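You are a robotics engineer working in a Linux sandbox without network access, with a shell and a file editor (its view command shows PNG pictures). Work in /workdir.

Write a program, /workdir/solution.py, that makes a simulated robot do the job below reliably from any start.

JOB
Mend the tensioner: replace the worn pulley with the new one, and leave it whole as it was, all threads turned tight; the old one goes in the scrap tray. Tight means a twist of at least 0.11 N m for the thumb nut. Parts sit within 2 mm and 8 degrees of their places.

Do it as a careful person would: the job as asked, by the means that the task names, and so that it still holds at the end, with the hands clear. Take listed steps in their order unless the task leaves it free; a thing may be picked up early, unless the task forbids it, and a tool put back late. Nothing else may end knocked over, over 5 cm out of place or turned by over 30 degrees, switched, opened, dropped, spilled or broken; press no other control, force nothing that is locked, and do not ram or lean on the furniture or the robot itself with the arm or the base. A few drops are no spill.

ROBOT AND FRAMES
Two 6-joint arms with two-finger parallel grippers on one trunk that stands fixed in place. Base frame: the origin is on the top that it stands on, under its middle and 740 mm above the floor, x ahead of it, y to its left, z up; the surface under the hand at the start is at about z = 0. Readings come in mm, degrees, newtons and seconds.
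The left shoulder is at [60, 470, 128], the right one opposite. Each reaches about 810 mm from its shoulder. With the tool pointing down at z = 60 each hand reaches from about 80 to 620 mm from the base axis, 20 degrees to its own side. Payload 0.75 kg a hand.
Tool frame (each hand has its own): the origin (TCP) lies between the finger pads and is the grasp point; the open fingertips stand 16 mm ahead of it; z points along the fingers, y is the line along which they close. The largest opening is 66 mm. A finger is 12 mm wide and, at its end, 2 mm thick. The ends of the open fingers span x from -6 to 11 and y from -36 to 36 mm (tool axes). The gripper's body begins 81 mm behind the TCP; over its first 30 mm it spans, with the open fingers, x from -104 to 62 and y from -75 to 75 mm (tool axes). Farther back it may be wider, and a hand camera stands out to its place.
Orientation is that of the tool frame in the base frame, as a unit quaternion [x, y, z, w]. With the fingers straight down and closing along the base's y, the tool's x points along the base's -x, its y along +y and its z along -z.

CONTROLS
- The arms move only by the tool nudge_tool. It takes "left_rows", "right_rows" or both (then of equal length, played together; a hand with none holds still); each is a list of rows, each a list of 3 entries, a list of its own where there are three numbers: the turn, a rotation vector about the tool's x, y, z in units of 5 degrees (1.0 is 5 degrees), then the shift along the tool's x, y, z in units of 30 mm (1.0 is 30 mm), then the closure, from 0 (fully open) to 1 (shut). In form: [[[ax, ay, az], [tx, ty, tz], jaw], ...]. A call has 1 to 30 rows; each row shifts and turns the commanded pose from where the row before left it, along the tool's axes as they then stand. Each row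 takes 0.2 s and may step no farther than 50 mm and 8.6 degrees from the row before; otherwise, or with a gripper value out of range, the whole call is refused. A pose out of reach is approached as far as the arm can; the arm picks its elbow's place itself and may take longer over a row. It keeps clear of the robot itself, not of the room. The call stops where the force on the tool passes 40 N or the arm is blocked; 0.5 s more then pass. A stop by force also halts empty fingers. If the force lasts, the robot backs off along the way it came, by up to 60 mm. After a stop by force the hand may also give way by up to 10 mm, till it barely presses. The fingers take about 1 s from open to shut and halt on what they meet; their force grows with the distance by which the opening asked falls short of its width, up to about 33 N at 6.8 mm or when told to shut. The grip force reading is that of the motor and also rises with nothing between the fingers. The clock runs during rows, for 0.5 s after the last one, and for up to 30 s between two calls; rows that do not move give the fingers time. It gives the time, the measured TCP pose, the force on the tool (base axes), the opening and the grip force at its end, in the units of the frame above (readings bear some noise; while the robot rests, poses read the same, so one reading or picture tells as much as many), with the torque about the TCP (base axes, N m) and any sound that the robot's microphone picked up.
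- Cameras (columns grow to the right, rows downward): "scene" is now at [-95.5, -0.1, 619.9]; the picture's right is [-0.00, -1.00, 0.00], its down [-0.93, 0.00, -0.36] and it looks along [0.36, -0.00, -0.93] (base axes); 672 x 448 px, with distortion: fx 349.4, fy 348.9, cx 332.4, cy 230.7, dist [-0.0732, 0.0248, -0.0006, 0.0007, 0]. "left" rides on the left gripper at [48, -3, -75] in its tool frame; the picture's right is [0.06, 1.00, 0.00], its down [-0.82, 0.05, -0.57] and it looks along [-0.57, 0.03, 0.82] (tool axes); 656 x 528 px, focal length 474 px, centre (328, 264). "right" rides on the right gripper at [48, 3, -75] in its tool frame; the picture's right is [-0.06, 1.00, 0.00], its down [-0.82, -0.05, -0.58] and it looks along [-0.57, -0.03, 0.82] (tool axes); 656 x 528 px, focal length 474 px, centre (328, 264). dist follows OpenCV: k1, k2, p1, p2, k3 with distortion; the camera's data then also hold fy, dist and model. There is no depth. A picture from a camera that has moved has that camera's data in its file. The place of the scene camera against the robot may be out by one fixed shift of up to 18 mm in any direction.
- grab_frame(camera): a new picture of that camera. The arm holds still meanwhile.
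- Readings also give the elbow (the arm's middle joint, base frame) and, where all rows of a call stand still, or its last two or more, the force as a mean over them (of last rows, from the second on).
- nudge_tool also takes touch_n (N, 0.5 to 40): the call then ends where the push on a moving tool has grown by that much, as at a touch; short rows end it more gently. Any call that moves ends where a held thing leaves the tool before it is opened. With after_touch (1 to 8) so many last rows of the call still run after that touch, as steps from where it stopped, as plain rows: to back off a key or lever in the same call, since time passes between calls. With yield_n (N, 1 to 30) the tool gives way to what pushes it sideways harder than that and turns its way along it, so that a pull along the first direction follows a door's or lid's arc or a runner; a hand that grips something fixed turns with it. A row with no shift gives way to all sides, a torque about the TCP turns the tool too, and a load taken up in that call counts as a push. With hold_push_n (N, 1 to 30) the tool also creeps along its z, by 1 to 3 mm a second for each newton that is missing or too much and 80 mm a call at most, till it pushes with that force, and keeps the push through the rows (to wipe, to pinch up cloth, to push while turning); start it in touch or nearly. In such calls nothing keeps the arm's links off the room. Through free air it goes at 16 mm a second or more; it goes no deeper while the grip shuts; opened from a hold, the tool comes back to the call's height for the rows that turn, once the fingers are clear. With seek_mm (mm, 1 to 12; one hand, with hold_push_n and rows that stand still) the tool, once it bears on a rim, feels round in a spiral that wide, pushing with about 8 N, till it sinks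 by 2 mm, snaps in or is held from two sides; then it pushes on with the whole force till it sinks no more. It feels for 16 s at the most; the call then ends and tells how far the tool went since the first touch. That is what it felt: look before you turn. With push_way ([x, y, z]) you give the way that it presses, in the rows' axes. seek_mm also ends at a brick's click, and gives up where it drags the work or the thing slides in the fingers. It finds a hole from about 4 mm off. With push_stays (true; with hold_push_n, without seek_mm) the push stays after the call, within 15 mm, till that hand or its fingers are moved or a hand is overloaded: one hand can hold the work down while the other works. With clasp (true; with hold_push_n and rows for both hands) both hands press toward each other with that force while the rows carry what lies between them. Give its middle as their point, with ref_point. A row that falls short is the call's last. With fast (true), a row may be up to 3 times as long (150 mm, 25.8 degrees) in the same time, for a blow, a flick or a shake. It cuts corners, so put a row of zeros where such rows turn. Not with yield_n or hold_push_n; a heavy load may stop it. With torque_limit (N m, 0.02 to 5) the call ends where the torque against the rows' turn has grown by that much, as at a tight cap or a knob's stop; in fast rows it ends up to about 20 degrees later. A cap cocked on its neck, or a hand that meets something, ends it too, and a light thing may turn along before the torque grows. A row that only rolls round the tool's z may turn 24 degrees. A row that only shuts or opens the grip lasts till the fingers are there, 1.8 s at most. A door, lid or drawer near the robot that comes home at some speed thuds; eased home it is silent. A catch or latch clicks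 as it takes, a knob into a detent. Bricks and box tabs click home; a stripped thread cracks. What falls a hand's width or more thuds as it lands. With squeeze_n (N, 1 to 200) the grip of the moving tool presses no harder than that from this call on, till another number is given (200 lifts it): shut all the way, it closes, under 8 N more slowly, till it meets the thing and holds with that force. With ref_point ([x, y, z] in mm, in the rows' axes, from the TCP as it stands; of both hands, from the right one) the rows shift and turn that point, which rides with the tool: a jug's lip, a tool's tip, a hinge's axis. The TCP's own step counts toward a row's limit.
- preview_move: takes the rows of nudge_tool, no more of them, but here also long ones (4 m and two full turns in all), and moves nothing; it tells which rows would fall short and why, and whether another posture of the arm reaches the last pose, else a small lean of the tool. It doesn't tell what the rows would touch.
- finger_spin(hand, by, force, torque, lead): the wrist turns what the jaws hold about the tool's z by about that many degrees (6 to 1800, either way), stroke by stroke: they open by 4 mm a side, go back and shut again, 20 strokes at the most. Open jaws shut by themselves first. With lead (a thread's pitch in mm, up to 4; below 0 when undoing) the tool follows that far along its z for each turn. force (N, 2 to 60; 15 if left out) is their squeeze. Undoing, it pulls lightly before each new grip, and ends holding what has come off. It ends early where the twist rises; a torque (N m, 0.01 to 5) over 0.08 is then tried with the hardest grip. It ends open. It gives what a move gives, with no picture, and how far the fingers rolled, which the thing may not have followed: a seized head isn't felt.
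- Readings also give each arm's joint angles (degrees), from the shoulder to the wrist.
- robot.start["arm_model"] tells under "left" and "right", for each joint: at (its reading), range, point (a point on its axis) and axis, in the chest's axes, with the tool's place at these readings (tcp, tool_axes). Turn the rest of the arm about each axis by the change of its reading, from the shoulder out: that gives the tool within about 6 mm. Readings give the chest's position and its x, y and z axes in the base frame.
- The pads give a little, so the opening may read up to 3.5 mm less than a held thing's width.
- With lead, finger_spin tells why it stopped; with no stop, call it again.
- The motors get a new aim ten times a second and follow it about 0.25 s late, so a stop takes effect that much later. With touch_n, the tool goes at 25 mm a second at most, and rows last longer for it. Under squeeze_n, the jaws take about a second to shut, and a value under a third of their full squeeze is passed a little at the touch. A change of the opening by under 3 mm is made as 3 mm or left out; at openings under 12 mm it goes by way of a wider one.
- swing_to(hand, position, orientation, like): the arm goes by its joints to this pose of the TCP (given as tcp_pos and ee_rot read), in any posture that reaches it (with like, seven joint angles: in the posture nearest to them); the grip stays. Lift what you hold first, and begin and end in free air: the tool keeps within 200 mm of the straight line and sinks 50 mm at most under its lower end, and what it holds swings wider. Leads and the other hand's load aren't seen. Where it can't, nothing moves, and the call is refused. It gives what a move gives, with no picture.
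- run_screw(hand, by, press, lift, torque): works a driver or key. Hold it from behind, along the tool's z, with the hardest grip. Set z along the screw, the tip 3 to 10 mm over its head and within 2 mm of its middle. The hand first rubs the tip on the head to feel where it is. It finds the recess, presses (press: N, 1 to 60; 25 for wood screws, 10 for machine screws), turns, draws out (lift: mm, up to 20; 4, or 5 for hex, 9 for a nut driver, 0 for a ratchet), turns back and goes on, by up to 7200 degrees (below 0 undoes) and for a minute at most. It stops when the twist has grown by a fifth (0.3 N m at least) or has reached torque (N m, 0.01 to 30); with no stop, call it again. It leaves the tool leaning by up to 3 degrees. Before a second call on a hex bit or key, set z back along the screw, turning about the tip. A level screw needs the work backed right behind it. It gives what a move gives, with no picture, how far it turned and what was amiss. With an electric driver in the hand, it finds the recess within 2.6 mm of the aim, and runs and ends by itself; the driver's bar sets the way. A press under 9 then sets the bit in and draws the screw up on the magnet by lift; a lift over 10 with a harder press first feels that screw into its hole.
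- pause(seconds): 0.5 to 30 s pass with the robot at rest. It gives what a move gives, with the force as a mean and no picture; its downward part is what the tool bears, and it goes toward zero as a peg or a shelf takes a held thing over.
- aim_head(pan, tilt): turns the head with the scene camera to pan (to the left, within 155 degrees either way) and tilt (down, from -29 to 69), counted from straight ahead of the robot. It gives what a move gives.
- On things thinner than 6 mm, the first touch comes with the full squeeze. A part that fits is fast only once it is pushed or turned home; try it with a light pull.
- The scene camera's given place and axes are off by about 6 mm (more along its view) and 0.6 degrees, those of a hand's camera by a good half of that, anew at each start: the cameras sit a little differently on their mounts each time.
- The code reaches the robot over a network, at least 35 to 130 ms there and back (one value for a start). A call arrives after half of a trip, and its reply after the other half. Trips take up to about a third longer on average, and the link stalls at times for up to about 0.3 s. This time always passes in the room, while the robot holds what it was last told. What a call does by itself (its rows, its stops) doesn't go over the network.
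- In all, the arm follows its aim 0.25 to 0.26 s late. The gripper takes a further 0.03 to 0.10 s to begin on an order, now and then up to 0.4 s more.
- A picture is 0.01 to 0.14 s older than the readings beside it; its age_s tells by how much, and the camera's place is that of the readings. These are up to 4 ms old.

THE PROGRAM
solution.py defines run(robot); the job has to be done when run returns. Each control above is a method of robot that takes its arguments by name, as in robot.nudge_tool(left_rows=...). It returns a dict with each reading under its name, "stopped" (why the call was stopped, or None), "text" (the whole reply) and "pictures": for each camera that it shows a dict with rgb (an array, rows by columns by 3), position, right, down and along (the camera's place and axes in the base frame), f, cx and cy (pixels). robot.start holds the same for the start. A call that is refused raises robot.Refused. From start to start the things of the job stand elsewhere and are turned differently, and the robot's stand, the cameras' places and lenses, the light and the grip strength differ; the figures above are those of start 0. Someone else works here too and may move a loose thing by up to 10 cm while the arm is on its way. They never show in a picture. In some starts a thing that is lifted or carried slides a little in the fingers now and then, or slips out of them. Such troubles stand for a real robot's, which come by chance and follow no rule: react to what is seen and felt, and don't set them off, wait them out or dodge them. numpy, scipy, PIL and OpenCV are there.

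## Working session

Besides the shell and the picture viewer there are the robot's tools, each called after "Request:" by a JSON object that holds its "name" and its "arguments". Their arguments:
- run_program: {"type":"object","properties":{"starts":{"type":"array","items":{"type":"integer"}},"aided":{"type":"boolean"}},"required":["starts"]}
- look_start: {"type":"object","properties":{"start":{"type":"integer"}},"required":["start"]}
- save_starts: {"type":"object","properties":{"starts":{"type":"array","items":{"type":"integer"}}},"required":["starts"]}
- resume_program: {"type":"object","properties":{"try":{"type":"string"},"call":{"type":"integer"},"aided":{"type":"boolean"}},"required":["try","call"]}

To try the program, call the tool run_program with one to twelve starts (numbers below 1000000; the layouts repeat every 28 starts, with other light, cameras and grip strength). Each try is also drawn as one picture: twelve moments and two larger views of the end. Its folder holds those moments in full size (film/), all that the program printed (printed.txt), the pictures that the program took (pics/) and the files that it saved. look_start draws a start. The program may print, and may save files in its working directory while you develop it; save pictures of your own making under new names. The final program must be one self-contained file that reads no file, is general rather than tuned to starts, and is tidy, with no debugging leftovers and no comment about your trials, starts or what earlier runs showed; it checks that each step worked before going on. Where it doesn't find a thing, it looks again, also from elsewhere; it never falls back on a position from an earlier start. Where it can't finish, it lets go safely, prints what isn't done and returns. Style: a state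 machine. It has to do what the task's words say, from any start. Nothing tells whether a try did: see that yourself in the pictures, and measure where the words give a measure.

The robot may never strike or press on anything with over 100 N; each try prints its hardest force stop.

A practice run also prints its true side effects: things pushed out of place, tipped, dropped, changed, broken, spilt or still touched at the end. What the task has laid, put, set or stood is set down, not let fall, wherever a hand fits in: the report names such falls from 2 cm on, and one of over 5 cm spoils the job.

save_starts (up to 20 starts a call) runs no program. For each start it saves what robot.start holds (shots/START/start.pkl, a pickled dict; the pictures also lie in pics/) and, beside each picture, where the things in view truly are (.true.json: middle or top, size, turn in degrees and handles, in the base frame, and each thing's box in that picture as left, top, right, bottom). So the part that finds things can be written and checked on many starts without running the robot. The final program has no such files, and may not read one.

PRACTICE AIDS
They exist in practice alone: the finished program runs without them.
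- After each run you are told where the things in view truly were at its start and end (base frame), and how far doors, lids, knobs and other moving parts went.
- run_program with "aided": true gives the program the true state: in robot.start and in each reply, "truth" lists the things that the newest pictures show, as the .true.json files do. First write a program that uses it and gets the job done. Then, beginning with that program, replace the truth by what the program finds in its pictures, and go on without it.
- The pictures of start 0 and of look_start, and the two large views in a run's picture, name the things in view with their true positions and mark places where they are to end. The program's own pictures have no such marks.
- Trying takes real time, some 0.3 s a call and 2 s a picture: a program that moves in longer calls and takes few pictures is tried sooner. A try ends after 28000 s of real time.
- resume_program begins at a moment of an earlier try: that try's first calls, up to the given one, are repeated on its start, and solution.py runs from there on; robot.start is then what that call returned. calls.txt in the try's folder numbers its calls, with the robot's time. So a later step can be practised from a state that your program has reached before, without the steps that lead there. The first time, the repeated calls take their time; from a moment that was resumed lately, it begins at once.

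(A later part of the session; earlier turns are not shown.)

```bash
cd /workdir/dev; cat src/g_job.py
```

```text
# ---------------------------------------------------------------- the job

THREAD = 6.0        # a thumb nut is free after this many turns, of 1 mm each
STROKE = 310.0      # the wrist's roll for one grip of a nut
TIGHT = 0.11        # N m that make a nut tight; twice that is aimed for
SEATED = 1.7        # a part counts as home within this height
SQUEEZE = 18.0      # N
PATIENCE = 8        # troubles that are put up with for any one part


class State(Enum):
    SURVEY = auto()
    CHOOSE = auto()
    UNSCREW = auto()
    TAKE_OFF = auto()
    SET_ASIDE = auto()
    SCRAP = auto()
    PICK_UP = auto()
    MOUNT = auto()
    SCREW_DOWN = auto()
    TIGHTEN = auto()
    INSPECT = auto()
    RECOVER = auto()
    SEARCH = auto()
    GIVE_UP = auto()
    DONE = auto()


class Job(Workbench):
    """The state machine: each state is the method of its name and returns the next state."""

    def __init__(self, robot):
        super().__init__(robot)
        self.arm, self.part, self.missing = self.left, None, None
        self.troubles = Counter()

    def run(self, state=State.SURVEY):
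        while state is not State.DONE:
            try:
                state = getattr(self, state.name.lower())()
            except Trouble as trouble:
                print(f"{state.name}: {trouble}")
                if isinstance(trouble, Missing):
                    self.missing = trouble.body
                self.troubles[self.part] += 1
                state = State.RECOVER if self.troubles[self.part] <= PATIENCE else State.GIVE_UP

    def open_tasks(self):
        """What is left to do, in order: each part with the state that brings it to its place."""
        self.assembly()
        stack = [self.cover, self.plate, *self.nuts]
        tasks = [(part, State.SET_ASIDE) for part in stack[::-1]
                 if self.worn.mounted and (part is self.arm.held or part.place[2] > 15)]
        if not self.scrapped():
            tasks.append((self.worn, State.SCRAP))
        for part in (self.spare, *stack):
            seated = part.tight if part.shape is NUT else part.rise < SEATED
            if self.worn.mounted or not (part.mounted and seated):
                tasks.append((part, State.MOUNT))
        return tasks

    def scrapped(self):
        worn = self.worn
        inside = slab(50, 35)(apply(inverse(self.tray.frame), worn.place)) < 0 and tilt(worn.frame) < 15
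        return inside and not (worn.mounted or worn.dropped or worn is self.arm.held)

    def farthest(self, arm):
        """The longest reach that the part in hand asks of that arm."""
        goal = self.tray.frame if self.part is self.worn else self.seat(self.part)
        return max(arm.distance_to(self.part.place), arm.distance_to(goal[:3, 3]))

    def engage(self, arm):
        """Makes this the working arm, with the other one out of its way."""
        self.rest(self.right if arm is self.left else self.left)
        self.arm = arm
        arm.relax()
        if not arm.calibrated:
            self.calibrate(arm)

    # ---- states

    def survey(self):
        for arm in self.arms:
            arm.relax()
        self.map_table()
        self.spare.frame = self.board.frame @ shift(z=17)
        return State.CHOOSE

    def choose(self):
        tasks = self.open_tasks()
        if not tasks:
            return State.INSPECT
        self.part, goal = tasks[0]
        if self.arm.held:
            return goal
        self.engage(min(self.arms, key=lambda arm: self.farthest(arm) - 25 * (arm is self.arm)))
        if not self.part.mounted:
            return State.PICK_UP
        if self.part.shape is NUT and goal is State.MOUNT:
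            return State.SCREW_DOWN
        return State.UNSCREW if self.part.threaded else State.TAKE_OFF

    def unscrew(self):
        arm, nut = self.arm, self.part
        self.come_to_nut(-STROKE / 2)
        idle = 0
        while idle < 3:
            before = nut.rise
            self.grip_nut(SQUEEZE if before > 0.5 and not idle else 200)
            arm.spin(-STROKE)
            nut.tight = False
            nut.rise = min(before + STROKE / 360, THREAD)
            last = before > THREAD - 0.4
            self.release_nut(0 if last else -STROKE / 2)
            if last and nut.rise > THREAD - 0.6:
                nut.threaded = False
                return State.TAKE_OFF
            if last:
                break
            idle = idle + 1 if nut.rise < before + 0.3 else 0
        nut.threaded = nut.rise < THREAD - 1.5
        raise Trouble(f"the {nut.name} does not rise")

    def take_off(self):
        arm, part = self.arm, self.part
        self.grasp(lambda: self.gauge_part(self.sight(arm)))
        start = part.rise
        arm.move(shift(z=7) @ arm.frame, pace=5, free=False)
        if self.height_over_seat() < start + 1.5 and arm.force[2] > -11:
            arm.move(shift(z=7) @ arm.frame, pace=5, free=False)
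        self.sight(arm)
        if self.height_over_seat() < start + 1.5:
            self.let_go(mounted=True)
            part.threaded = part.shape is NUT
            raise Trouble(f"the {part.name} does not come off")
        arm.move(self.hand_at_seat(STUD_TOP + 10 - part.seat[2, 3]), pace=7, free=False)
        if part.place[2] < STUD_TOP + 2:
            raise Trouble(f"the {part.name} sticks on its stud")
        return State.CHOOSE

    def set_aside(self):
        arm, part = self.arm, self.part
        places, costs = self.free_places(arm, part)
        place = places[self.best_hand(arm, part, [place @ inverse(arm.grip) for place in places], costs)]
        self.travel(arm, shift(z=22) @ place @ inverse(arm.grip))
        self.view_from(arm)
        self.set_down(place)
        return State.CHOOSE

    def scrap(self):
        arm, part, tray = self.arm, self.part, self.tray
        turned = bearing(inverse(arm.grip)[:, 1])
        yaws = range(0, 360, 15)
        places = [upright((0, 0, 4), yaw - turned) for yaw in yaws]
        place = places[self.best_hand(arm, part, [tray.frame @ place @ inverse(arm.grip) for place in places],
                                      [2.5 * heading(yaw)[1] ** 2 for yaw in yaws])]
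        self.travel(arm, self.above(tray.frame @ place @ inverse(arm.grip)))
        self.locate(self.view_from(arm), tray)
        arm.move(shift(z=36) @ tray.frame @ place @ inverse(arm.grip))
        self.locate(self.view_from(arm), tray)
        self.set_down(tray.frame @ place, press=-1.5)
        return State.CHOOSE

    def pick_up(self):
        arm, part = self.arm, self.part
        self.grasp(lambda: self.locate(arm.view(), part))
        arm.move(shift(z=14) @ arm.frame, pace=7, free=False)
        self.view_from(arm)
        return State.CHOOSE

    def mount(self):
        arm, part = self.arm, self.part
        top, bottom = STUD_TOP - part.seat[2, 3], THREAD if part.shape is NUT else 0
        yaws, part.yaw = range(0, 360, part.shape.period or 15), 0
        hands = [self.seat(part, bottom) @ upright((0, 0, 0), yaw) @ inverse(arm.grip) for yaw in yaws]
        part.yaw = yaws[self.best_hand(arm, part, hands)]
        self.travel(arm, self.hand_at_seat(top + 16))
        for attempt in range(7):
            self.sight(arm)
            if not arm.sure or tilt(self.hand_at_seat(top)) > 20 + self.pitch():
                self.troubles[part] += 1
                return State.SET_ASIDE if self.troubles[part] <= PATIENCE else State.GIVE_UP
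            arm.move(self.hand_at_seat(top + 5), pace=6)
            aside = shift(*0.6 * (attempt > 2) * heading(90 * attempt))
            for miss in (0.45, 0.55, 0.65):
                self.sight(arm)
                tolerance = [miss, miss, 2.5, 2, 2, 0.8 if part is self.plate else 5]
                if not arm.align(aside @ self.hand_at_seat(top), tolerance, drop=3.5):
                    break
            gap = self.height_over_seat() - top
            arm.touch_down(gap + 2.4, gap)
            self.sight(arm)
            if arm.sure and self.on_stud():
                break
            arm.move(shift(z=10) @ arm.frame, pace=5, free=False)
        else:
            raise Trouble(f"the {part.name} does not go over its stud")
        if self.height_over_seat() > bottom + 1:
            arm.move(self.hand_at_seat(bottom + 0.5), pace=5, free=False)
            arm.touch_down(5, 1)
        self.let_go(mounted=True)
        if part.shape is not NUT:
            arm.move(self.above(arm.frame), pace=14)
        self.gauge_part(self.sight(arm), top)
        if part.rise > bottom + SEATED:
            raise Trouble(f"the {part.name} stands {part.rise - bottom:.1f} mm too high")
        return State.CHOOSE

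    def screw_down(self):
        arm, nut = self.arm, self.part
        self.come_to_nut(STROKE / 2)
        idle = 0
        while nut.rise > 0.6:
            before = nut.rise
            angle = min(STROKE, (before - 0.3) * 360)
            self.grip_nut(10)
            if before > THREAD - 0.6:
                arm.touch_down(2)
            arm.spin(angle, torque_limit=2 * TIGHT)
            nut.rise = before - angle / 360
            self.release_nut(STROKE / 2)
            nut.threaded = nut.rise < THREAD - 0.6
            idle = idle + 1 if nut.rise > before - 0.2 else 0
            if idle > 3:
                raise Trouble(f"the {nut.name} does not run down")
        return State.TIGHTEN

    def tighten(self):
        arm, nut = self.arm, self.part
        last = 0
        for _ in range(6):
            self.grip_nut(200, ahead=2)
            twist = arm.wring(2 * TIGHT, 100)
            self.release_nut(STROKE / 2)
            nut.tight = nut.rise < SEATED and (twist > 2 * TIGHT or min(twist, last) > 1.4 * TIGHT)
            if nut.tight:
                print(f"The {nut.name} is tight at {twist:.2f} N m.")
                return State.CHOOSE
            last = twist
        raise Trouble(f"the {nut.name} does not get tight")

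    def inspect(self):
        """Makes sure that the worn pulley still lies in the tray, and takes the hands away."""
        self.part = self.worn
        self.engage(min(self.arms, key=lambda arm: self.farthest(arm) - 100 * (arm is self.arm)))
        self.arm.widen(Arm.WIDEST)
        self.hover_over(self.worn.place)
        view = self.arm.view()
        self.locate(view, self.tray)
        self.locate(view, self.worn)
        if self.open_tasks():
            return State.CHOOSE
        for arm in self.arms:
            self.rest(arm)
        print("The tensioner is mended.")
        return State.DONE

    def recover(self):
        """Brings the hand into free air, and finds out whether it still holds its part."""
        arm = self.arm
        arm.relax()
        if arm.held and arm.opening < 0.7 * arm.held.shape.width:
            arm.held, self.missing = None, arm.held
            self.missing.dropped = True
        if arm.held and self.on_stud():
            self.let_go(mounted=True)
        if not arm.held and arm.jaw == 1:
            arm.set_jaws(arm.opening + 14)
        arm.move(self.above(arm.frame), pace=14)
        if self.scene is None:
            return State.SURVEY
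        return State.SEARCH if self.missing else State.CHOOSE

    def search(self):
        if self.missing in self.parts:
            self.part = self.missing
            self.part.mounted = False
            if not any(self.spot_part(spot) for spot in self.likely_spots()):
                raise Missing(self.part)
        else:
            self.map_table()
        self.missing = None
        return State.CHOOSE

    def give_up(self):
        """Puts down what is held, takes the hands away and tells what is left to do."""
        for step in (self.recover, lambda: self.arm.held and self.set_aside(), self.lay_down,
                     lambda: self.rest(self.left), lambda: self.rest(self.right)):
            try:
                step()
            except Trouble as trouble:
                print(f"GIVE_UP: {trouble}")
        if self.scene is None:
            print("Not done: the whole job.")
        else:
            left = [part.name for part, goal in self.open_tasks() if goal is not State.SET_ASIDE]
            print("Not done:", ", ".join(f"the {name} is not in its final state" for name in left) or "the last check")
        return State.DONE

    # ---- steps that the states share

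    def hand_at_seat(self, rise):
        return self.seat(self.part, rise) @ inverse(self.arm.grip)

    def height_over_seat(self):
        return self.part.place[2] - self.part.seat[2, 3]

    def on_stud(self):
        part = self.part
        found = inverse(self.seat(part)) @ part.frame
        askew = part is self.plate and abs(wrap(bearing(found[:, 0]), 180)) > 3
        return part.place[2] < STUD_TOP - 1.7 and tilt(found) < 10 and length(found[:2, 3]) < 1.8 and not askew

    def likely_spots(self):
        """Where to look for a lost part: where it last was, then wherever the scene camera shows something."""
        last = self.part.place
        yield last
        self.map_table()
        spots = [*self.scene.strays(self.others(self.part)), self.board.place, self.tray.place,
                 *apply(self.base.frame, [(-50, 0, 0), (50, 0, 0)])]
        yield from sorted(spots, key=lambda spot: length(spot[:2] - last[:2]))[:6]

    def spot_part(self, spot):
        """Looks at the spot from several sides, until two views agree on where the part is."""
        self.engage(min(self.arms, key=lambda arm: arm.distance_to(spot) - 60 * (arm is self.arm)))
        arm, part, sightings = self.arm, self.part, []
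        arm.widen(Arm.WIDEST)
        for turned in (0, 110, -110):
            yaw = arm.bearing_to(spot) + turned
            hand = downward(np.r_[spot[:2], 115] - 20 * heading(yaw), yaw)
            if not arm.reaches(hand) or self.crowding(hand, part) > 3:
                continue
            self.travel(arm, hand)
            by_stud = length(spot[:2] - self.seat(part)[:2, 3]) < 30
            view = self.sight(arm) if by_stud else arm.view()
            mounted = by_stud and self.gauge(view, part, STUD_TOP - part.seat[2, 3])
            if mounted or self.detect(view, part, spot):
                if any(length(part.place - place) < 6 for place in sightings):
                    part.mounted = mounted or self.on_stud()
                    part.rise = max(self.height_over_seat(), 0) * part.mounted
                    return True
                spot = part.place
                sightings.append(spot)
        return False

    def gauge_part(self, view, span=2):
        if not self.gauge(view, self.part, span):
            raise Missing(self.part)

    def pitch(self):
        """How far the hand has to lean for the longest reach with this part."""
        return np.degrees(np.arcsin(np.clip((self.farthest(self.arm) - 540) / 216, 0, 0.55)))

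    def grips(self):
        """The hand poses, in the part's axes, in which it can be held."""
        shape = self.part.shape
        step = {0: 15, 60: 30, 180: 180}[shape.period]
        height, ahead = (3.5, 2.0) if shape is NUT else (1.0, 3.7)
        lean = pose(turn([0, -self.pitch(), 0])) @ shift(x=-ahead)
        return [downward((0, 0, height), yaw) @ lean for yaw in range(0, 360, step)]

    def grasp(self, look):
        """Takes hold of the part, looking at it anew at each stage of the way down."""
        arm, part = self.arm, self.part
        arm.widen(part.shape.width + 16)
        if not part.mounted:
            self.hover_over(part.place)
            look()
        for _ in range(4):
            grips = self.grips()
            grip = grips[self.best_hand(arm, part, [part.frame @ grip for grip in grips])]
            hover = max(STUD_TOP + 10 - part.place[2] if part.mounted else 0, 20)
            planned = part.frame
            if length((arm.frame - planned)[:2, 3]) < 40 and not part.mounted:
                arm.move(shift(z=hover) @ part.frame @ grip)
            else:
                self.travel(arm, shift(z=hover) @ part.frame @ grip)
            look()
            if length(twist_between(planned, part.frame)) < 4:
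                break
        arm.align(shift(z=hover) @ part.frame @ grip, [2, 2, 8, 3, 3, 6])
        arm.move(shift(z=2) @ part.frame @ grip, pace=8)
        look()
        if part.shape is NUT or part.shape is COVER and part.mounted:
            arm.align(part.frame @ grip, [1.3, 1.3, 1.5 if part.shape is NUT else 0.6, 1.5, 1.5, 5])
        else:
            arm.align(part.frame @ grip, [1.2, 1.2, 3, 1.5, 1.5, 2.5], drop=2)
            gap = (arm.frame - part.frame @ grip)[2, 3] + 1
            arm.touch_down(gap + 1, gap)
        arm.set_jaws(0)
        if not -3.5 < arm.opening - part.shape.width < 1.5:
            arm.set_jaws(part.shape.width + 16)
            raise Trouble(f"the fingers missed the {part.name}")
        part.mounted = False
        arm.held, arm.grip = part, inverse(arm.frame) @ part.frame
        arm.grip[1, 3] = 0

    def hover_over(self, place):
        arm = self.arm
        ahead = arm.bearing_to(place)
        hands = [downward((*place[:2], max(CARRY - 15, place[2] + 50)), ahead + turned)
                 @ pose(turn([0, -self.pitch(), 0])) @ shift(x=15) for turned in range(-150, 151, 30)]
        self.travel(arm, hands[self.best_hand(arm, self.part, hands)])

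    def let_go(self, mounted=False):
        arm, part = self.arm, self.part
        arm.held = None
        part.mounted, part.rise = mounted, max(self.height_over_seat(), 0) if mounted else 0
        arm.set_jaws(min(part.shape.width + 16, 63))

    def set_down(self, place, press=8.0):
        """Lowers the hand until it rests, by at most press beyond the place; lets go and looks at the part."""
        arm, part = self.arm, self.part
        hand = place @ inverse(arm.grip)
        proud = max(place[2, 3] - apply(hand, [(-1.5, 0, 0), (9, 0, 0)])[:, 2].min(), 0)
        arm.move(shift(z=proud + 3.5) @ hand, pace=8, free=False)
        arm.touch_down((arm.frame - hand)[2, 3] - proud + press, 1)
        if abs((arm.frame - hand)[2, 3] - proud) > 7:
            raise Trouble(f"the {part.name} does not come to rest")
        self.let_go()
        part.frame = upright((*part.place[:2], place[2, 3]), bearing(part.frame[:, 0]))
        part.dropped = False
        arm.move(shift(z=40) @ arm.frame, pace=16)
        self.locate(arm.view(), part)

    def lay_down(self):
        """Lowers a part that is still held onto whatever is under it."""
        if self.arm.held:
            self.arm.touch_down(self.arm.frame[2, 3])
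            self.let_go()

    def hand_on_nut(self, roll, lift=0):
        place = self.seat(self.part)[:3, 3]
        return downward(place + [0, 0, 4.5 + lift], self.arm.bearing_to(place) + roll)

    def come_to_nut(self, roll):
        arm = self.arm
        arm.widen(38)
        if length((arm.frame - self.hand_on_nut(roll))[:3, 3]) > 4 or tilt(arm.frame) > 4:
            for _ in range(4):
                self.travel(arm, self.hand_on_nut(roll, 22))
                self.gauge_part(self.sight(arm), THREAD)
                if length((arm.frame - self.hand_on_nut(roll))[:2, 3]) < 4:
                    break
            arm.move(self.hand_on_nut(roll), pace=8, free=False)
        else:
            arm.spin(arm.roll(arm.frame) - roll)
        self.gauge_part(self.sight(arm))

    def grip_nut(self, force, ahead=0):
        """Grips the nut on the wrist's axis, or ahead of it, where the pads hold better."""
        arm = self.arm
        arm.align(self.hand_on_nut(arm.roll(arm.frame), -ahead / 2) @ shift(x=-ahead), [1, 1, 2, 1.5, 1.5, 10])
        arm.set_jaws(0, force)
        if abs(arm.opening - 20.5) > 2:
            arm.set_jaws(38)
            raise Trouble(f"the fingers missed the {self.part.name}")

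    def release_nut(self, roll):
        """Opens, rolls back for the next stroke and measures the nut's height."""
        arm = self.arm
        arm.set_jaws(34)
        arm.spin(arm.roll(arm.frame) - roll)
        self.gauge_part(self.sight(arm))


def run(robot):
    Job(robot).run()
```

```bash
cd /workdir/dev; cat src/f_work.py
```

```text
# -------------------------------------------------------- the work in view

CARRY = 88.0        # height of the fingertips on the way across the table


class Missing(Trouble):
    """A thing is not where it was expected."""

    def __init__(self, body):
        super().__init__(f"the {body.name} is not in sight")
        self.body = body


class Part(Body):
    """A part of the tensioner.  While mounted it stands at its seat, turned by yaw and raised by rise."""

    def __init__(self, name, shape, x, z, mounted=True):
        super().__init__(name, shape)
        self.seat, self.mounted = shift(x, 0, z), mounted
        self.yaw = self.rise = 0.0
        self.threaded = self.tight = shape is NUT
        self.dropped = False


class Workbench:
    """What is known of the things on the table, and how the cameras keep it true."""

    def __init__(self, robot):
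        self.left, self.right = self.arms = Arm(robot, "left"), Arm(robot, "right")
        self.base = Body("tensioner", TENSIONER)
        self.board, self.tray = Body("spare part board", BOARD), Body("scrap tray", TRAY)
        self.worn = Part("worn pulley", WORN_PULLEY, -STUD_X, 41)
        self.spare = Part("new pulley", PULLEY, -STUD_X, 41, mounted=False)
        self.cover = Part("bearing cover", COVER, -STUD_X, 49)
        self.plate = Part("side plate", PLATE, 0, 53)
        self.nuts = [Part("first thumb nut", NUT, -STUD_X, 57), Part("second thumb nut", NUT, STUD_X, 57)]
        self.parts = [Part("good pulley", PULLEY, STUD_X, 41), self.worn, self.spare, self.plate, *self.nuts,
                      self.cover, Part("other bearing cover", COVER, STUD_X, 49)]
        self.scene = self.room = self.overhang = None

    def seat(self, part, rise=None):
        return self.base.frame @ part.seat @ upright((0, 0, part.rise if rise is None else rise), part.yaw)

    def assembly(self):
        """The tensioner and what is mounted on it."""
        mounted = [part for part in self.parts if part.mounted]
        for part in mounted:
            part.frame = self.seat(part)
        return [self.base, *mounted]

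    def others(self, body):
        self.assembly()
        return [other for other in (self.base, self.board, self.tray, *self.parts) if other is not body]

    # ---- scene camera

    def overview(self, pan=0, tilt_down=68):
        for arm in self.arms:
            self.rest(arm)
        self.left.call("aim_head", pan=pan, tilt=tilt_down)
        self.left.call("pause", seconds=0.5)
        return Overview(self.left.call("grab_frame", camera="scene")["pictures"]["scene"])

    def map_table(self):
        """Finds the tensioner, the board and the tray, the bare table and the tall things around it."""
        bodies = (self.base, self.board, self.tray)
        for head in ((0, 68), (25, 62), (-25, 62), (0, 55)):
            scene = self.overview(*head)
            frames = (scene.tensioner(self.base.frame), scene.board(), scene.tray())
            if all(frame is not None for frame in frames):
                break
        for body, frame in zip(bodies, frames):
            if frame is not None and (body.frame is None or length((frame - body.frame)[:2, 3]) > 8):
                body.frame = frame
            if body.frame is None:
                raise Missing(body)
        self.chart(scene)

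    def chart(self, scene):
        self.scene = scene
        self.room = scene.depth_in(1 - scene.taken())
        self.overhang = scene.depth_in(scene.bulky((self.base, self.board, self.tray)))

    # ---- hand cameras

    def find_fingers(self, arm):
        """Corrects the hand camera's place by the fingers' outline."""
        view = arm.view(masked=False)
        view.frame = np.eye(4)
        fingers = Body("fingers", finger_shape(arm.opening), np.eye(4))
        view.frame = inverse(view.search([fingers], 12, lifts=np.arange(-12, 13, 1.5), step=1))
        view.fit([fingers], {view: [3, 3, 3, 0.3, 0.3, 0.3]})
        if view.support(fingers)[0] > 0.6:
            arm.mount = view.camera
            return True
        return False

    def calibrate(self, arm):
        """Learns the arm's errors from several views of the tensioner."""
        for turned in (-40, 80, None):
            if self.find_fingers(arm):
                break
            if turned is None:
                raise Trouble(f"the {arm.side} camera does not show the fingers clearly")
            arm.move(arm.frame @ upright((0, 0, 0), turned))
        ahead = arm.bearing_to(self.base.place)
        for turned, height, doubt in ((0, 140, 40), (50, 115, 12), (-50, 115, 12), (0, 100, 12)):
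            middle = self.base.place - max(0, arm.distance_to(self.base.place) - 535) * heading(ahead)
            target = downward(middle + [0, 0, height] - 15 * heading(ahead + turned), ahead + turned)
            if not turned or arm.reaches(target):
                arm.move(target, pace=35)
                self.sight(arm, doubt, steady=True)
        arm.calibrated = True

    def view_from(self, arm):
        """A new picture.  It also shows how a held part lies between the fingers."""
        view, part = arm.view(), arm.held
        if not part:
            return view
        if arm.opening < 0.7 * part.shape.width:
            raise Trouble(f"the {part.name} slipped out of the fingers")
        view.frame, fits = np.eye(4), []
        spread = [2, 1, 1.5, 1.5, 4, 3 if part.shape.period else 0]
        for pitch in (None, 0, -15, 15, -30, 30):
            part.frame = nudged(arm.grip, np.eye(6)[4] * (pitch or 0))
            if pitch is not None:
                part.frame = view.search([part], 8, lifts=(-4, 0, 4), step=1) @ part.frame
            view.fit([part], {part: spread})
            fits.append((view.support(part)[0], part.frame))
            if fits[-1][0] > 0.72:
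                break
        share, grip = max(fits, key=lambda fit: fit[0])
        if share > 0.45:
            arm.grip = grip
        arm.sure = share > 0.45
        view.frame = arm.frame
        arm.place(arm.frame)
        return view

    def sight(self, arm, doubt=3, steady=False):
        """Measures the hand against the tensioner, which is sought within doubt and then farther."""
        view, bodies = self.view_from(arm), self.assembly()
        held = [arm.held] if arm.held else []
        for reach in (reach for reach in (3, 12, 40) if reach >= doubt):
            view.frame = arm.frame
            self.assembly()
            if reach > 12:
                view.frame = inverse(view.search(bodies[:3], reach, (-6, 0, 6), (-12, 0, 12), 4, held)) @ view.frame
            if reach > 3:
                view.frame = inverse(view.search(bodies, 9, (-3, 0, 3), (-5, 0, 5), 1.5, held)) @ view.frame
            loose = {part: [0.2, 0.2, 0.5 if part.shape is NUT else 0.15, 0.2, 0.2, 4 if part.shape.period else 0]
                     for part in bodies[1:]}
            loose[view] = np.repeat([reach / 2, reach / 5], 3)
            spread = view.fit(bodies, loose, held, (12, 8, 5, 3, 2.5) if reach > 3 else (7, 4, 2.5))[view]
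            shares, counts = np.transpose([view.support(body, bodies + held) for body in bodies])
            if shares @ counts > max(0.65 * counts.sum(), 40) and (shares[0] > 0.68 or counts[0] < 30):
                break
        else:
            raise Missing(self.base)
        for part, share, count in list(zip(bodies, shares, counts))[1:]:
            if part.shape.period == 60 and share < 0.55 and count > 60:
                part.frame = view.search([part], 0, range(-30, 30, 2), others=bodies + held) @ part.frame
            part.yaw = bearing((inverse(self.base.frame) @ part.frame)[:, 0])
        surprise = twist_between(arm.frame, view.frame)
        if not steady:
            arm.calibration.doubt_anchor(length(surprise[:2]) ** 2, 2 * surprise[5] ** 2)
        relative = inverse(self.base.frame) @ view.frame
        self.base.frame = arm.calibration.update(arm.joints, view.frame, spread, self.base.frame)
        view.frame = self.base.frame @ relative
        arm.place(view.frame)
        self.assembly()
        return view

    def gauge(self, view, part, span):
        """Measures how high a part stands on its stud, within span of what is known; False if it is not there."""
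        others, probe = self.others(part), Body(part.name, part.shape, self.seat(part))
        lifts = [lift for lift in np.arange(-span, span + 0.1, 0.5) if part.rise + lift > -1]
        yaws = range(-30, 30, 4) if part.shape.period == 60 else (0,)
        probe.frame = view.search([probe], 0, yaws, lifts, 0.5, others) @ probe.frame
        view.fit([probe], {probe: [0.15, 0.15, 1, 0.5, 0.5, 3 if part.shape.period else 0]}, others, (4, 2.5))
        found = inverse(self.base.frame @ part.seat) @ probe.frame
        if view.support(probe, others)[0] < 0.47 or length(found[:2, 3]) > 1.5:
            return False
        part.frame, part.rise, part.yaw = probe.frame, found[2, 3], bearing(found[:, 0])
        return True

    def locate(self, view, body, reaches=(4, 20, 50)):
        """Measures a thing that lies about where it was last seen."""
        start, period = body.frame, body.shape.period
        others = [other for other in self.others(body) if other is not self.board]
        for reach in reaches:
            body.frame = start
            yaws = np.arange(-period / 2, period / 2 + 1, 5) if reach > 5 or period < 90 else (0,)
            body.frame = view.search([body], reach, yaws, (0,), min(1 + reach / 15, 3), others) @ start
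            play = 0.3 if reach < 5 else 2
            view.fit([body], {body: [3, 3, play, 2 * play, 2 * play, 4 if period else 0]}, others, (10, 7, 4, 2.5))
            share, count = view.support(body, others)
            if share > 0.72 and count > 15 + 0.1 * len(body.shape.points):
                return
        body.frame = start
        raise Missing(body)

    def detect(self, view, part, spot):
        """Seeks a part around the spot, whatever it lies on and however it leans."""
        post = Body("post", NUT, self.base.frame @ shift(70, 16, 37))
        for other in (post, *self.others(part)):
            if other.shape is part.shape:
                view.mask_body(other)
        period, start, fits = part.shape.period, part.frame, []
        for level in (2, 12, 23, 40, 54):
            part.frame = shift(*spot[:2], level)
            flat = view.search([part], 75, np.arange(0, max(period, 1), 5), step=3) @ part.frame
            for play, lean, way in ((0.3, 0, 0), (8, 0, 0), *((8, 22, way) for way in range(0, 360, 60))):
                part.frame = nudged(flat, np.r_[0, 0, 0, lean * heading(way)])
                view.fit([part], {part: [4, 4, 5, play, play, 4 if period else 0]}, (), (10, 7, 5, 4, 2.5))
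                share, count = view.support(part)
                doubt = play / 100 + tilt(part.frame) / 500
                fits.append((share * (count > 0.4 * len(part.shape.points)) - doubt, part.frame))
        share, frame = max(fits, key=lambda fit: fit[0])
        part.frame = frame if share > 0.65 else start
        return share > 0.65

    # ---- room for the hands

    def rest(self, arm):
        if not arm.resting:
            lifted = shift(z=max(0, 130 - arm.frame[2, 3])) @ arm.frame
            arm.move(lifted, downward((290, 430 * np.sign(arm.shoulder[1]), 205), 0), pace=40)
            arm.resting = True

    def travel(self, arm, target):
        """Goes up, across and down."""
        arm.move(*(self.above(frame) for frame in (arm.frame, target)), target, pace=32)

    @staticmethod
    def above(frame):
        return shift(z=max(0, CARRY - frame[2, 3])) @ frame

    def crowding(self, hand, part):
        """How badly the hand, open around the part, would get in the way of other things."""
        gap = min(part.shape.width + 14, Arm.WIDEST) / 2
        fingers = apply(hand, [(x - back * (x < 0) * 0.36, side * (gap + wide * (1.5 + 0.46 * back)), -back)
                               for x in (-1.5, 9) for side in (-1, 1) for wide in (0, 1) for back in range(1, 50, 5)])
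        total = max(-1 - fingers[:, 2].min(), 0)
        for body in self.others(part):
            local = apply(inverse(body.frame), fingers)
            for distance, _, top in body.shape.prisms:
                total += np.maximum(np.minimum(3 - distance(local), top - local[:, 2]), 0).max()
        outline = apply(hand, [(x, side * y, -97) for x, y in ((-112, 26), (-70, 26), (-25, 78), (25, 78), (65, 10))
                               for side in (-1, 1)])
        total += 0.03 * max(-disc(95, -20)(outline).min(), 0)
        return total + 0.3 * np.maximum(self.overhang(outline) - 0.6 * (outline[:, 2] - 90), 0).max()

    def best_hand(self, arm, part, hands, costs=None):
        """Index of the pose, among those offered, that has room and is the least awkward."""
        costs = [self.crowding(hand, part) + abs(arm.roll(hand)) / 60 + (costs[k] if costs else 0)
                 for k, hand in enumerate(hands)]
        for index in np.argsort(costs)[:30]:
            if arm.reaches(self.above(hands[index]), hands[index]):
                return index
        raise Trouble(f"the {arm.side} hand finds no room for the {part.name}")

    def free_places(self, arm, part):
        """Level poses for the held part on bare table, and what each costs."""
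        spots = self.scene.grid[::7, ::7].reshape(-1, 2)
        reach = disc(0, *arm.shoulder[:2])(spots)
        spots = spots[(reach > 210) & (reach < 520) & (disc(150)(spots) > 0) & (spots[:, 0] < 300)]
        places = np.array([upright((*spot, 0), arm.bearing_to(spot) + roll)
                           for spot in spots for roll in range(-90, 91, 45)])
        ends = np.array([places[:, :3, 3] + side * max(part.shape.reach - 12, 0) * places[:, :3, 0]
                         for side in (-1, 0, 1)])
        room = self.room(ends)
        for other in self.others(part):
            room = np.minimum(room, other.shape.footprint(apply(inverse(other.frame), ends)))
        room = room.min(0) - part.shape.width / 2
        costs = disc(0, *self.seat(part)[:2, 3])(ends[1]) / 80 + np.maximum(38 - room, 0) / 6
        best = [k for k in np.argsort(costs) if room[k] > 15][:400]
        turned = upright((0, 0, 0), 90 - bearing(inverse(arm.grip)[:, 1]))
        return list(places[best] @ turned), list(costs[best])
```

```bash
cd /workdir/dev; cat src/e_arm.py
```

```text
# ------------------------------------------------------------------- arms

class Trouble(Exception):
    """A step did not work out."""


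JOINTS = [0, 1, 3, 4, 5, 6]
TIP = shift(z=16)


class Chain:
    """An arm's kinematics as its motors tell them, out to the middle of the fingertips."""

    def __init__(self, start, side):
        model = start["arm_model"][side]
        chest = pose(np.transpose(start["chest axes"]), start["chest position"])
        axes = np.array(model["axis"])[JOINTS] @ chest[:3, :3].T
        self.axes = axes / np.linalg.norm(axes, axis=1, keepdims=True)
        self.points = apply(chest, model["point"])[JOINTS]
        self.zero = np.array(model["at"])[JOINTS]
        self.limits = np.array(model["range"])[JOINTS].T
        self.tip = chest @ pose(turn(turn_of(np.transpose(model["tool_axes"]))), model["tcp"]) @ TIP

    def linearised(self, joints):
        """The tip's pose, and its twist for each degree of each joint."""
        frame, axes, points = np.eye(4), [], []
        for axis, point, angle in zip(self.axes, self.points, joints - self.zero):
            axes.append(frame[:3, :3] @ axis)
            points.append(apply(frame, point))
            rotation = turn(axis * angle)
            frame = frame @ pose(rotation, point - rotation @ point)
        frame = frame @ self.tip
        return frame, np.c_[np.radians(np.cross(axes, frame[:3, 3] - points)), axes].T

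    def forward(self, joints):
        return self.linearised(joints)[0]

    def tool(self, joints):
        return self.forward(joints) @ inverse(TIP)

    def solve(self, target, joints):
        for _ in range(60):
            frame, slopes = self.linearised(joints)
            step = np.linalg.lstsq(slopes, twist_between(frame, target), rcond=None)[0]
            joints = joints + step * min(1, 20 / (abs(step).max() + 1e-9))
            if abs(step).max() < 0.01:
                return joints
        raise Trouble("a pose is out of reach")


class Calibration:
    """Kalman filter over what lies between an arm's readings and its fingertips' true pose.

    Its state: six joint offsets, the base's shift, the hand's twist, and the
    slide and turn on the table of the thing that the hand camera measures against.
    """

    SPREAD = np.array([1.2, 0.7, 0.7, 3.5, 2, 2, 12, 12, 3, 0.7, 0.7, 1, 0.3, 0.3, 0.3, 2, 2, 0.7])

    def __init__(self, chain):
        self.chain = chain
        self.state = np.zeros(18)
        self.covariance = np.diag(self.SPREAD ** 2)

    def forward(self, joints, state=None):
        state = self.state if state is None else state
        return shift(*state[6:9]) @ self.chain.forward(joints + state[:6]) @ nudged(np.eye(4), state[9:15])

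    def solve(self, target, joints):
        target = shift(*-self.state[6:9]) @ target @ inverse(nudged(np.eye(4), self.state[9:15]))
        return self.chain.solve(target, joints + self.state[:6]) - self.state[:6]

    def doubt_anchor(self, slide, yaw):
        self.covariance[15:, 15:] += np.diag([slide, slide, yaw]) ** 2

    def update(self, joints, measured, spread, anchor):
        """Takes in a hand pose measured against the anchor; returns the anchor's corrected pose."""
        def moved(state):
            return nudged(anchor, np.r_[state[15:17], 0, 0, 0, state[17]])

        def miss(state):
            return twist_between(self.forward(joints, state), moved(state) @ inverse(anchor) @ measured)

        noise = np.diag(spread ** 2 + np.repeat([0.3, 0.12], 3) ** 2)
        state = self.state
        for _ in range(2):
            here = miss(state)
            slopes = np.transpose([(here - miss(state + step)) / 0.01 for step in 0.01 * np.eye(18)])
            gain = self.covariance @ slopes.T @ np.linalg.inv(slopes @ self.covariance @ slopes.T + noise)
            state = self.state + gain @ (here + slopes @ (state - self.state))
        self.covariance = self.covariance - gain @ slopes @ self.covariance + np.diag((0.01 * self.SPREAD) ** 2)
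        self.state = np.r_[state[:15], 0, 0, 0]
        return moved(state)


class Slack:
    """How far each soft joint rests from its aim: by sag, by friction against its last motion, and by drift."""

    FRICTION = np.array([0.15, 0.4, 0.23, 0.15, 0.18, 0.18])
    SCATTER = np.array([0.1, 0.16, 0.2, 0.13, 0.19, 0.2])

    def __init__(self):
        self.drift = np.zeros(6)

    def aim(self, joints, ways=0):
        """The aim that stops joints there if they come that way, or leaves them at rest."""
        upper, fore = np.sin(np.radians([joints[1], joints[1] + joints[2]]))
        sag = np.array([0, upper + 0.96 * fore, 0.31 * fore, 0, 0.06, 0])
        return joints + self.drift - sag + (self.FRICTION + 0.53 * abs(sag)) * ways

    def learn(self, aim, joints, ways):
        self.drift += 0.25 * abs(ways) * np.clip(aim - self.aim(joints, ways), -0.7, 0.7)


class Arm:
    """One arm.  Its frame is the fingertips' true pose, as well as that is known."""

    WIDEST = 66.0

    def __init__(self, robot, side):
        self.robot, self.side = robot, side
        self.chain = Chain(robot.start, side)
        self.calibration, self.slack = Calibration(self.chain), Slack()
        self.held = self.grip = self.aim = None
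        self.jaw = 0.0
        self.resting = self.calibrated = self.sure = False
        self.read(robot.start)
        camera = robot.start["pictures"][side]
        axes = turn(turn_of(np.c_[camera["right"], camera["down"], camera["along"]]))
        self.mount = inverse(self.frame) @ pose(axes, camera["position"])

    def read(self, reply):
        reading = {key[len(self.side) + 1:]: value for key, value in reply.items() if key.startswith(self.side)}
        tip = pose(Rotation.from_quat(reading["ee_rot"]).as_matrix(), reading["tcp_pos"]) @ TIP
        self.joints = self.chain.solve(tip, np.array(reading["joint angles"])[JOINTS])
        self.opening, self.force = reading["opening"], np.array(reading["force"])
        self.torque = -float(tip[:3, 2] @ reading["moment"])
        self.place(self.calibration.forward(self.joints))

    def place(self, frame):
        self.frame = frame
        if self.held:
            self.held.frame = frame @ self.grip

    def call(self, control, **arguments):
        try:
            reply = getattr(self.robot, control)(**arguments)
        except self.robot.Refused as refusal:
            raise Trouble(f"{control} was refused: {refusal}") from refusal
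        if self.side + "_tcp_pos" in reply:
            self.read(reply)
        return reply

    def view(self, masked=True):
        picture = self.call("grab_frame", camera=self.side)["pictures"][self.side]
        return View(picture, self.frame, self.mount, self.opening if masked else None)

    @property
    def shoulder(self):
        return self.chain.points[1] + self.calibration.state[6:9]

    def bearing_to(self, place):
        return bearing(place[:2] - self.shoulder[:2])

    def distance_to(self, place):
        return length(place[:2] - self.shoulder[:2])

    def relax(self):
        """Sets the aim anew to where the arm is: stops move it, and rows let it drift."""
        self.slack = Slack()
        self.aim = self.slack.aim(self.joints)
        target = self.chain.tool(self.aim)
        try:
            self.call("swing_to", hand=self.side, position=target[:3, 3].tolist(),
                      orientation=Rotation.from_matrix(target[:3, :3]).as_quat().tolist(),
                      like=np.insert(self.aim, 2, 0).tolist())
        except Trouble:
            self.aim = self.joints

    def rows(self, aims, split=True):
        rows, last = [], self.chain.tool(self.aim)
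        for aim in aims:
            twist = twist_between(last, self.chain.tool(aim))
            count = 1 + split * int(max(length(twist[:3]) / 48, length(twist[3:]) / 8.4))
            for _ in range(count):
                step = inverse(last) @ nudged(last, twist / count)
                rows.append([(turn_of(step[:3, :3]) / 5).tolist(), (step[:3, 3] / 30).tolist(), self.jaw])
                last = last @ step
        return rows

    def send(self, aims, **options):
        rows, self.aim = self.rows(aims), aims[-1]
        for first in range(0, len(rows), 30):
            stopped = self.call("nudge_tool", **{self.side + "_rows": rows[first:first + 30]}, **options)["stopped"]
            if stopped:
                self.relax()
                raise Trouble(f"the {self.side} arm stopped: {stopped}")

    def reaches(self, *targets):
        """Whether the arm can take these poses, clear of the robot and of its joints' ends."""
        try:
            aims = [self.posture(target) for target in targets]
        except Trouble:
            return False
        if np.any(aims < self.chain.limits[0] + [5, 5, 14, 5, 5, 20]) or np.any(aims > self.chain.limits[1] - 20):
            return False
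        reply = self.call("preview_move", **{self.side + "_rows": self.rows(aims, split=False)})
        return "fall short" not in reply["text"]

    def posture(self, target):
        waist, roll = np.sign(self.chain.axes[[0, 5], 2]) * [self.bearing_to(target[:3, 3]), self.roll(target)]
        return self.calibration.solve(target, np.array([waist, 10, 90, 0, 80, roll]))

    def roll(self, frame):
        return wrap(bearing(frame[:, 1]) - 90 - self.bearing_to(frame[:3, 3]))

    def move(self, *targets, pace=22.0, free=True):
        """Goes through the poses in straight lines, at up to pace mm a row.

        Each joint's aim leads by its friction.  A free move also tells how great that is.
        """
        last, path = self.frame, [self.joints]
        remainder = self.calibration.solve(last, self.joints) - self.joints
        for target in targets:
            twist = twist_between(last, target)
            if length(twist) < 0.5 and target is not targets[-1]:
                continue
            roll = self.roll(target) - self.roll(last) + self.bearing_to(target[:, 3]) - self.bearing_to(last[:, 3])
            lean = turn_of(last[:3, :3].T @ turn([0, 0, -roll]) @ target[:3, :3])
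            count = 2 + int(1.5 * max(length(twist[:3]) / pace, np.hypot(roll, length(lean)) / 8))
            for part in np.arange(1, count + 1) / count:
                part = part * part * (3 - 2 * part)
                rotation = turn([0, 0, part * roll]) @ last[:3, :3] @ turn(part * lean)
                path.append(self.calibration.solve(pose(rotation, last[:3, 3] + part * twist[:3]), path[-1]) - remainder)
            last = target
        ways, turning, aims = np.zeros(6), self.joints, []
        for joints in path[1:]:
            going = (abs(joints - turning) > 0.06) | ((joints - turning) * ways > 0)
            ways, turning = np.where(going, np.sign(joints - turning), ways), np.where(going, joints, turning)
            aims.append(self.slack.aim(joints, ways))
        self.resting = False
        self.send(aims + aims[-1:])
        if free:
            if abs(self.joints - path[-1]).max() > 3:
                self.relax()
                raise Trouble(f"the {self.side} arm fell short")
            lately = (path[-1] - path[max(0, len(path) - 6)]) * ways > 0.25
            self.slack.learn(self.aim, self.joints, ways * lately)

    @property
    def slopes(self):
        return self.chain.linearised(self.joints + self.calibration.state[:6])[1]

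    def trim(self, twist, weights):
        """Makes a small twist with as few joints as pay, since each joint that moves adds scatter."""
        slopes, wanted = weights @ self.slopes, weights @ twist
        best = (np.inf, None)
        for choice in range(1, 64):
            used = (choice >> np.arange(6) & 1).astype(bool)
            step = np.zeros(6)
            step[used] = np.linalg.lstsq(slopes[:, used], wanted, rcond=None)[0]
            cost = ((slopes @ step - wanted) ** 2).sum() + 0.4 * ((slopes * Slack.SCATTER * used) ** 2).sum()
            if cost < best[0]:
                best = (cost, step)
        ways = np.sign(best[1])
        self.send([self.slack.aim(self.joints + best[1], ways)] * 2)
        self.slack.learn(self.aim, self.joints, ways)

    def align(self, target, tolerance, drop=0.0, tries=12):
        """Trims until the hand is within the tolerance (three shifts, three turns); tells whether it had to.

        With a drop, it stays that far above the target, on the arc that touch_down takes.
        """
        arc = self.slopes[:, 1] / self.slopes[2, 1]
        weights = np.eye(6)
        weights[:2, 2] = -arc[:2] * bool(drop)
        weights /= np.array(tolerance)[:, None]
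        point = self.grip if self.held else np.eye(4)
        for attempt in range(tries + 1):
            twist = twist_between(self.frame @ point, target @ point) + drop * arc
            if length(weights @ twist) < (1 + 0.06 * attempt if attempt < tries else 4):
                return attempt > 0
            self.trim(twist, weights)
        raise Trouble(f"the {self.side} hand does not get into place")

    def touch_down(self, depth, gap=2.0):
        """Lowers the hand by its soft shoulder alone; tells whether it came to rest within depth."""
        goal, height, ways = self.joints, self.frame[2, 3], np.eye(6)[1]
        step = -gap / self.slopes[2, 1]
        while self.frame[2, 3] > height - depth:
            goal, step = goal + (step + 0.22) * ways, 0
            self.send([self.slack.aim(goal, ways)] * 2)
            if goal[1] - self.joints[1] > 0.5:
                return True
        return False

    def set_jaws(self, width, force=200):
        """Opens or shuts the jaws, with no joint pushing either way."""
        neutral = self.slack.aim(self.joints)
        if abs(neutral - self.aim).max() > 0.35:
            self.send([neutral])
        self.widen(width)
        self.call("nudge_tool", **{self.side + "_rows": [[[0, 0, 0], [0, 0, 0], self.jaw]] * 2}, squeeze_n=force)

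    def widen(self, width):
        """Sets the opening that the jaws take on during the next move."""
        self.jaw = 1 - min(width / self.WIDEST, 1)

    def spin(self, angle, step=22.0, **options):
        """Rolls the wrist alone, clockwise as seen from the hand; returns why it stopped, if it did."""
        count = int(np.ceil(abs(angle) / step))
        rows = [[[0, 0, part / 5], [0, 0, 0], self.jaw] for part in [angle / count] * count + [0]]
        self.aim = self.aim + np.eye(6)[5] * angle * np.sign(self.chain.axes[5] @ self.chain.tip[:3, 2])
        stopped = self.call("nudge_tool", **{self.side + "_rows": rows}, **options)["stopped"]
        if stopped:
            self.relax()
        return stopped

    def wring(self, torque, span):
        """Rolls on by small steps until the wrist bears that torque; returns the most that it bore at rest."""
        most = 0.0
        while span > 0 and most < torque:
            step = 4 if max(self.torque, most) > 0.5 * torque else 10
            self.spin(step, step / 2)
            span -= step
            if self.torque > max(0.8 * torque, most):
                readings = []
                for _ in range(4):
                    self.call("pause", seconds=0.5)
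                    readings.append(self.torque)
                most = max(most, np.mean(readings))
        return most
```

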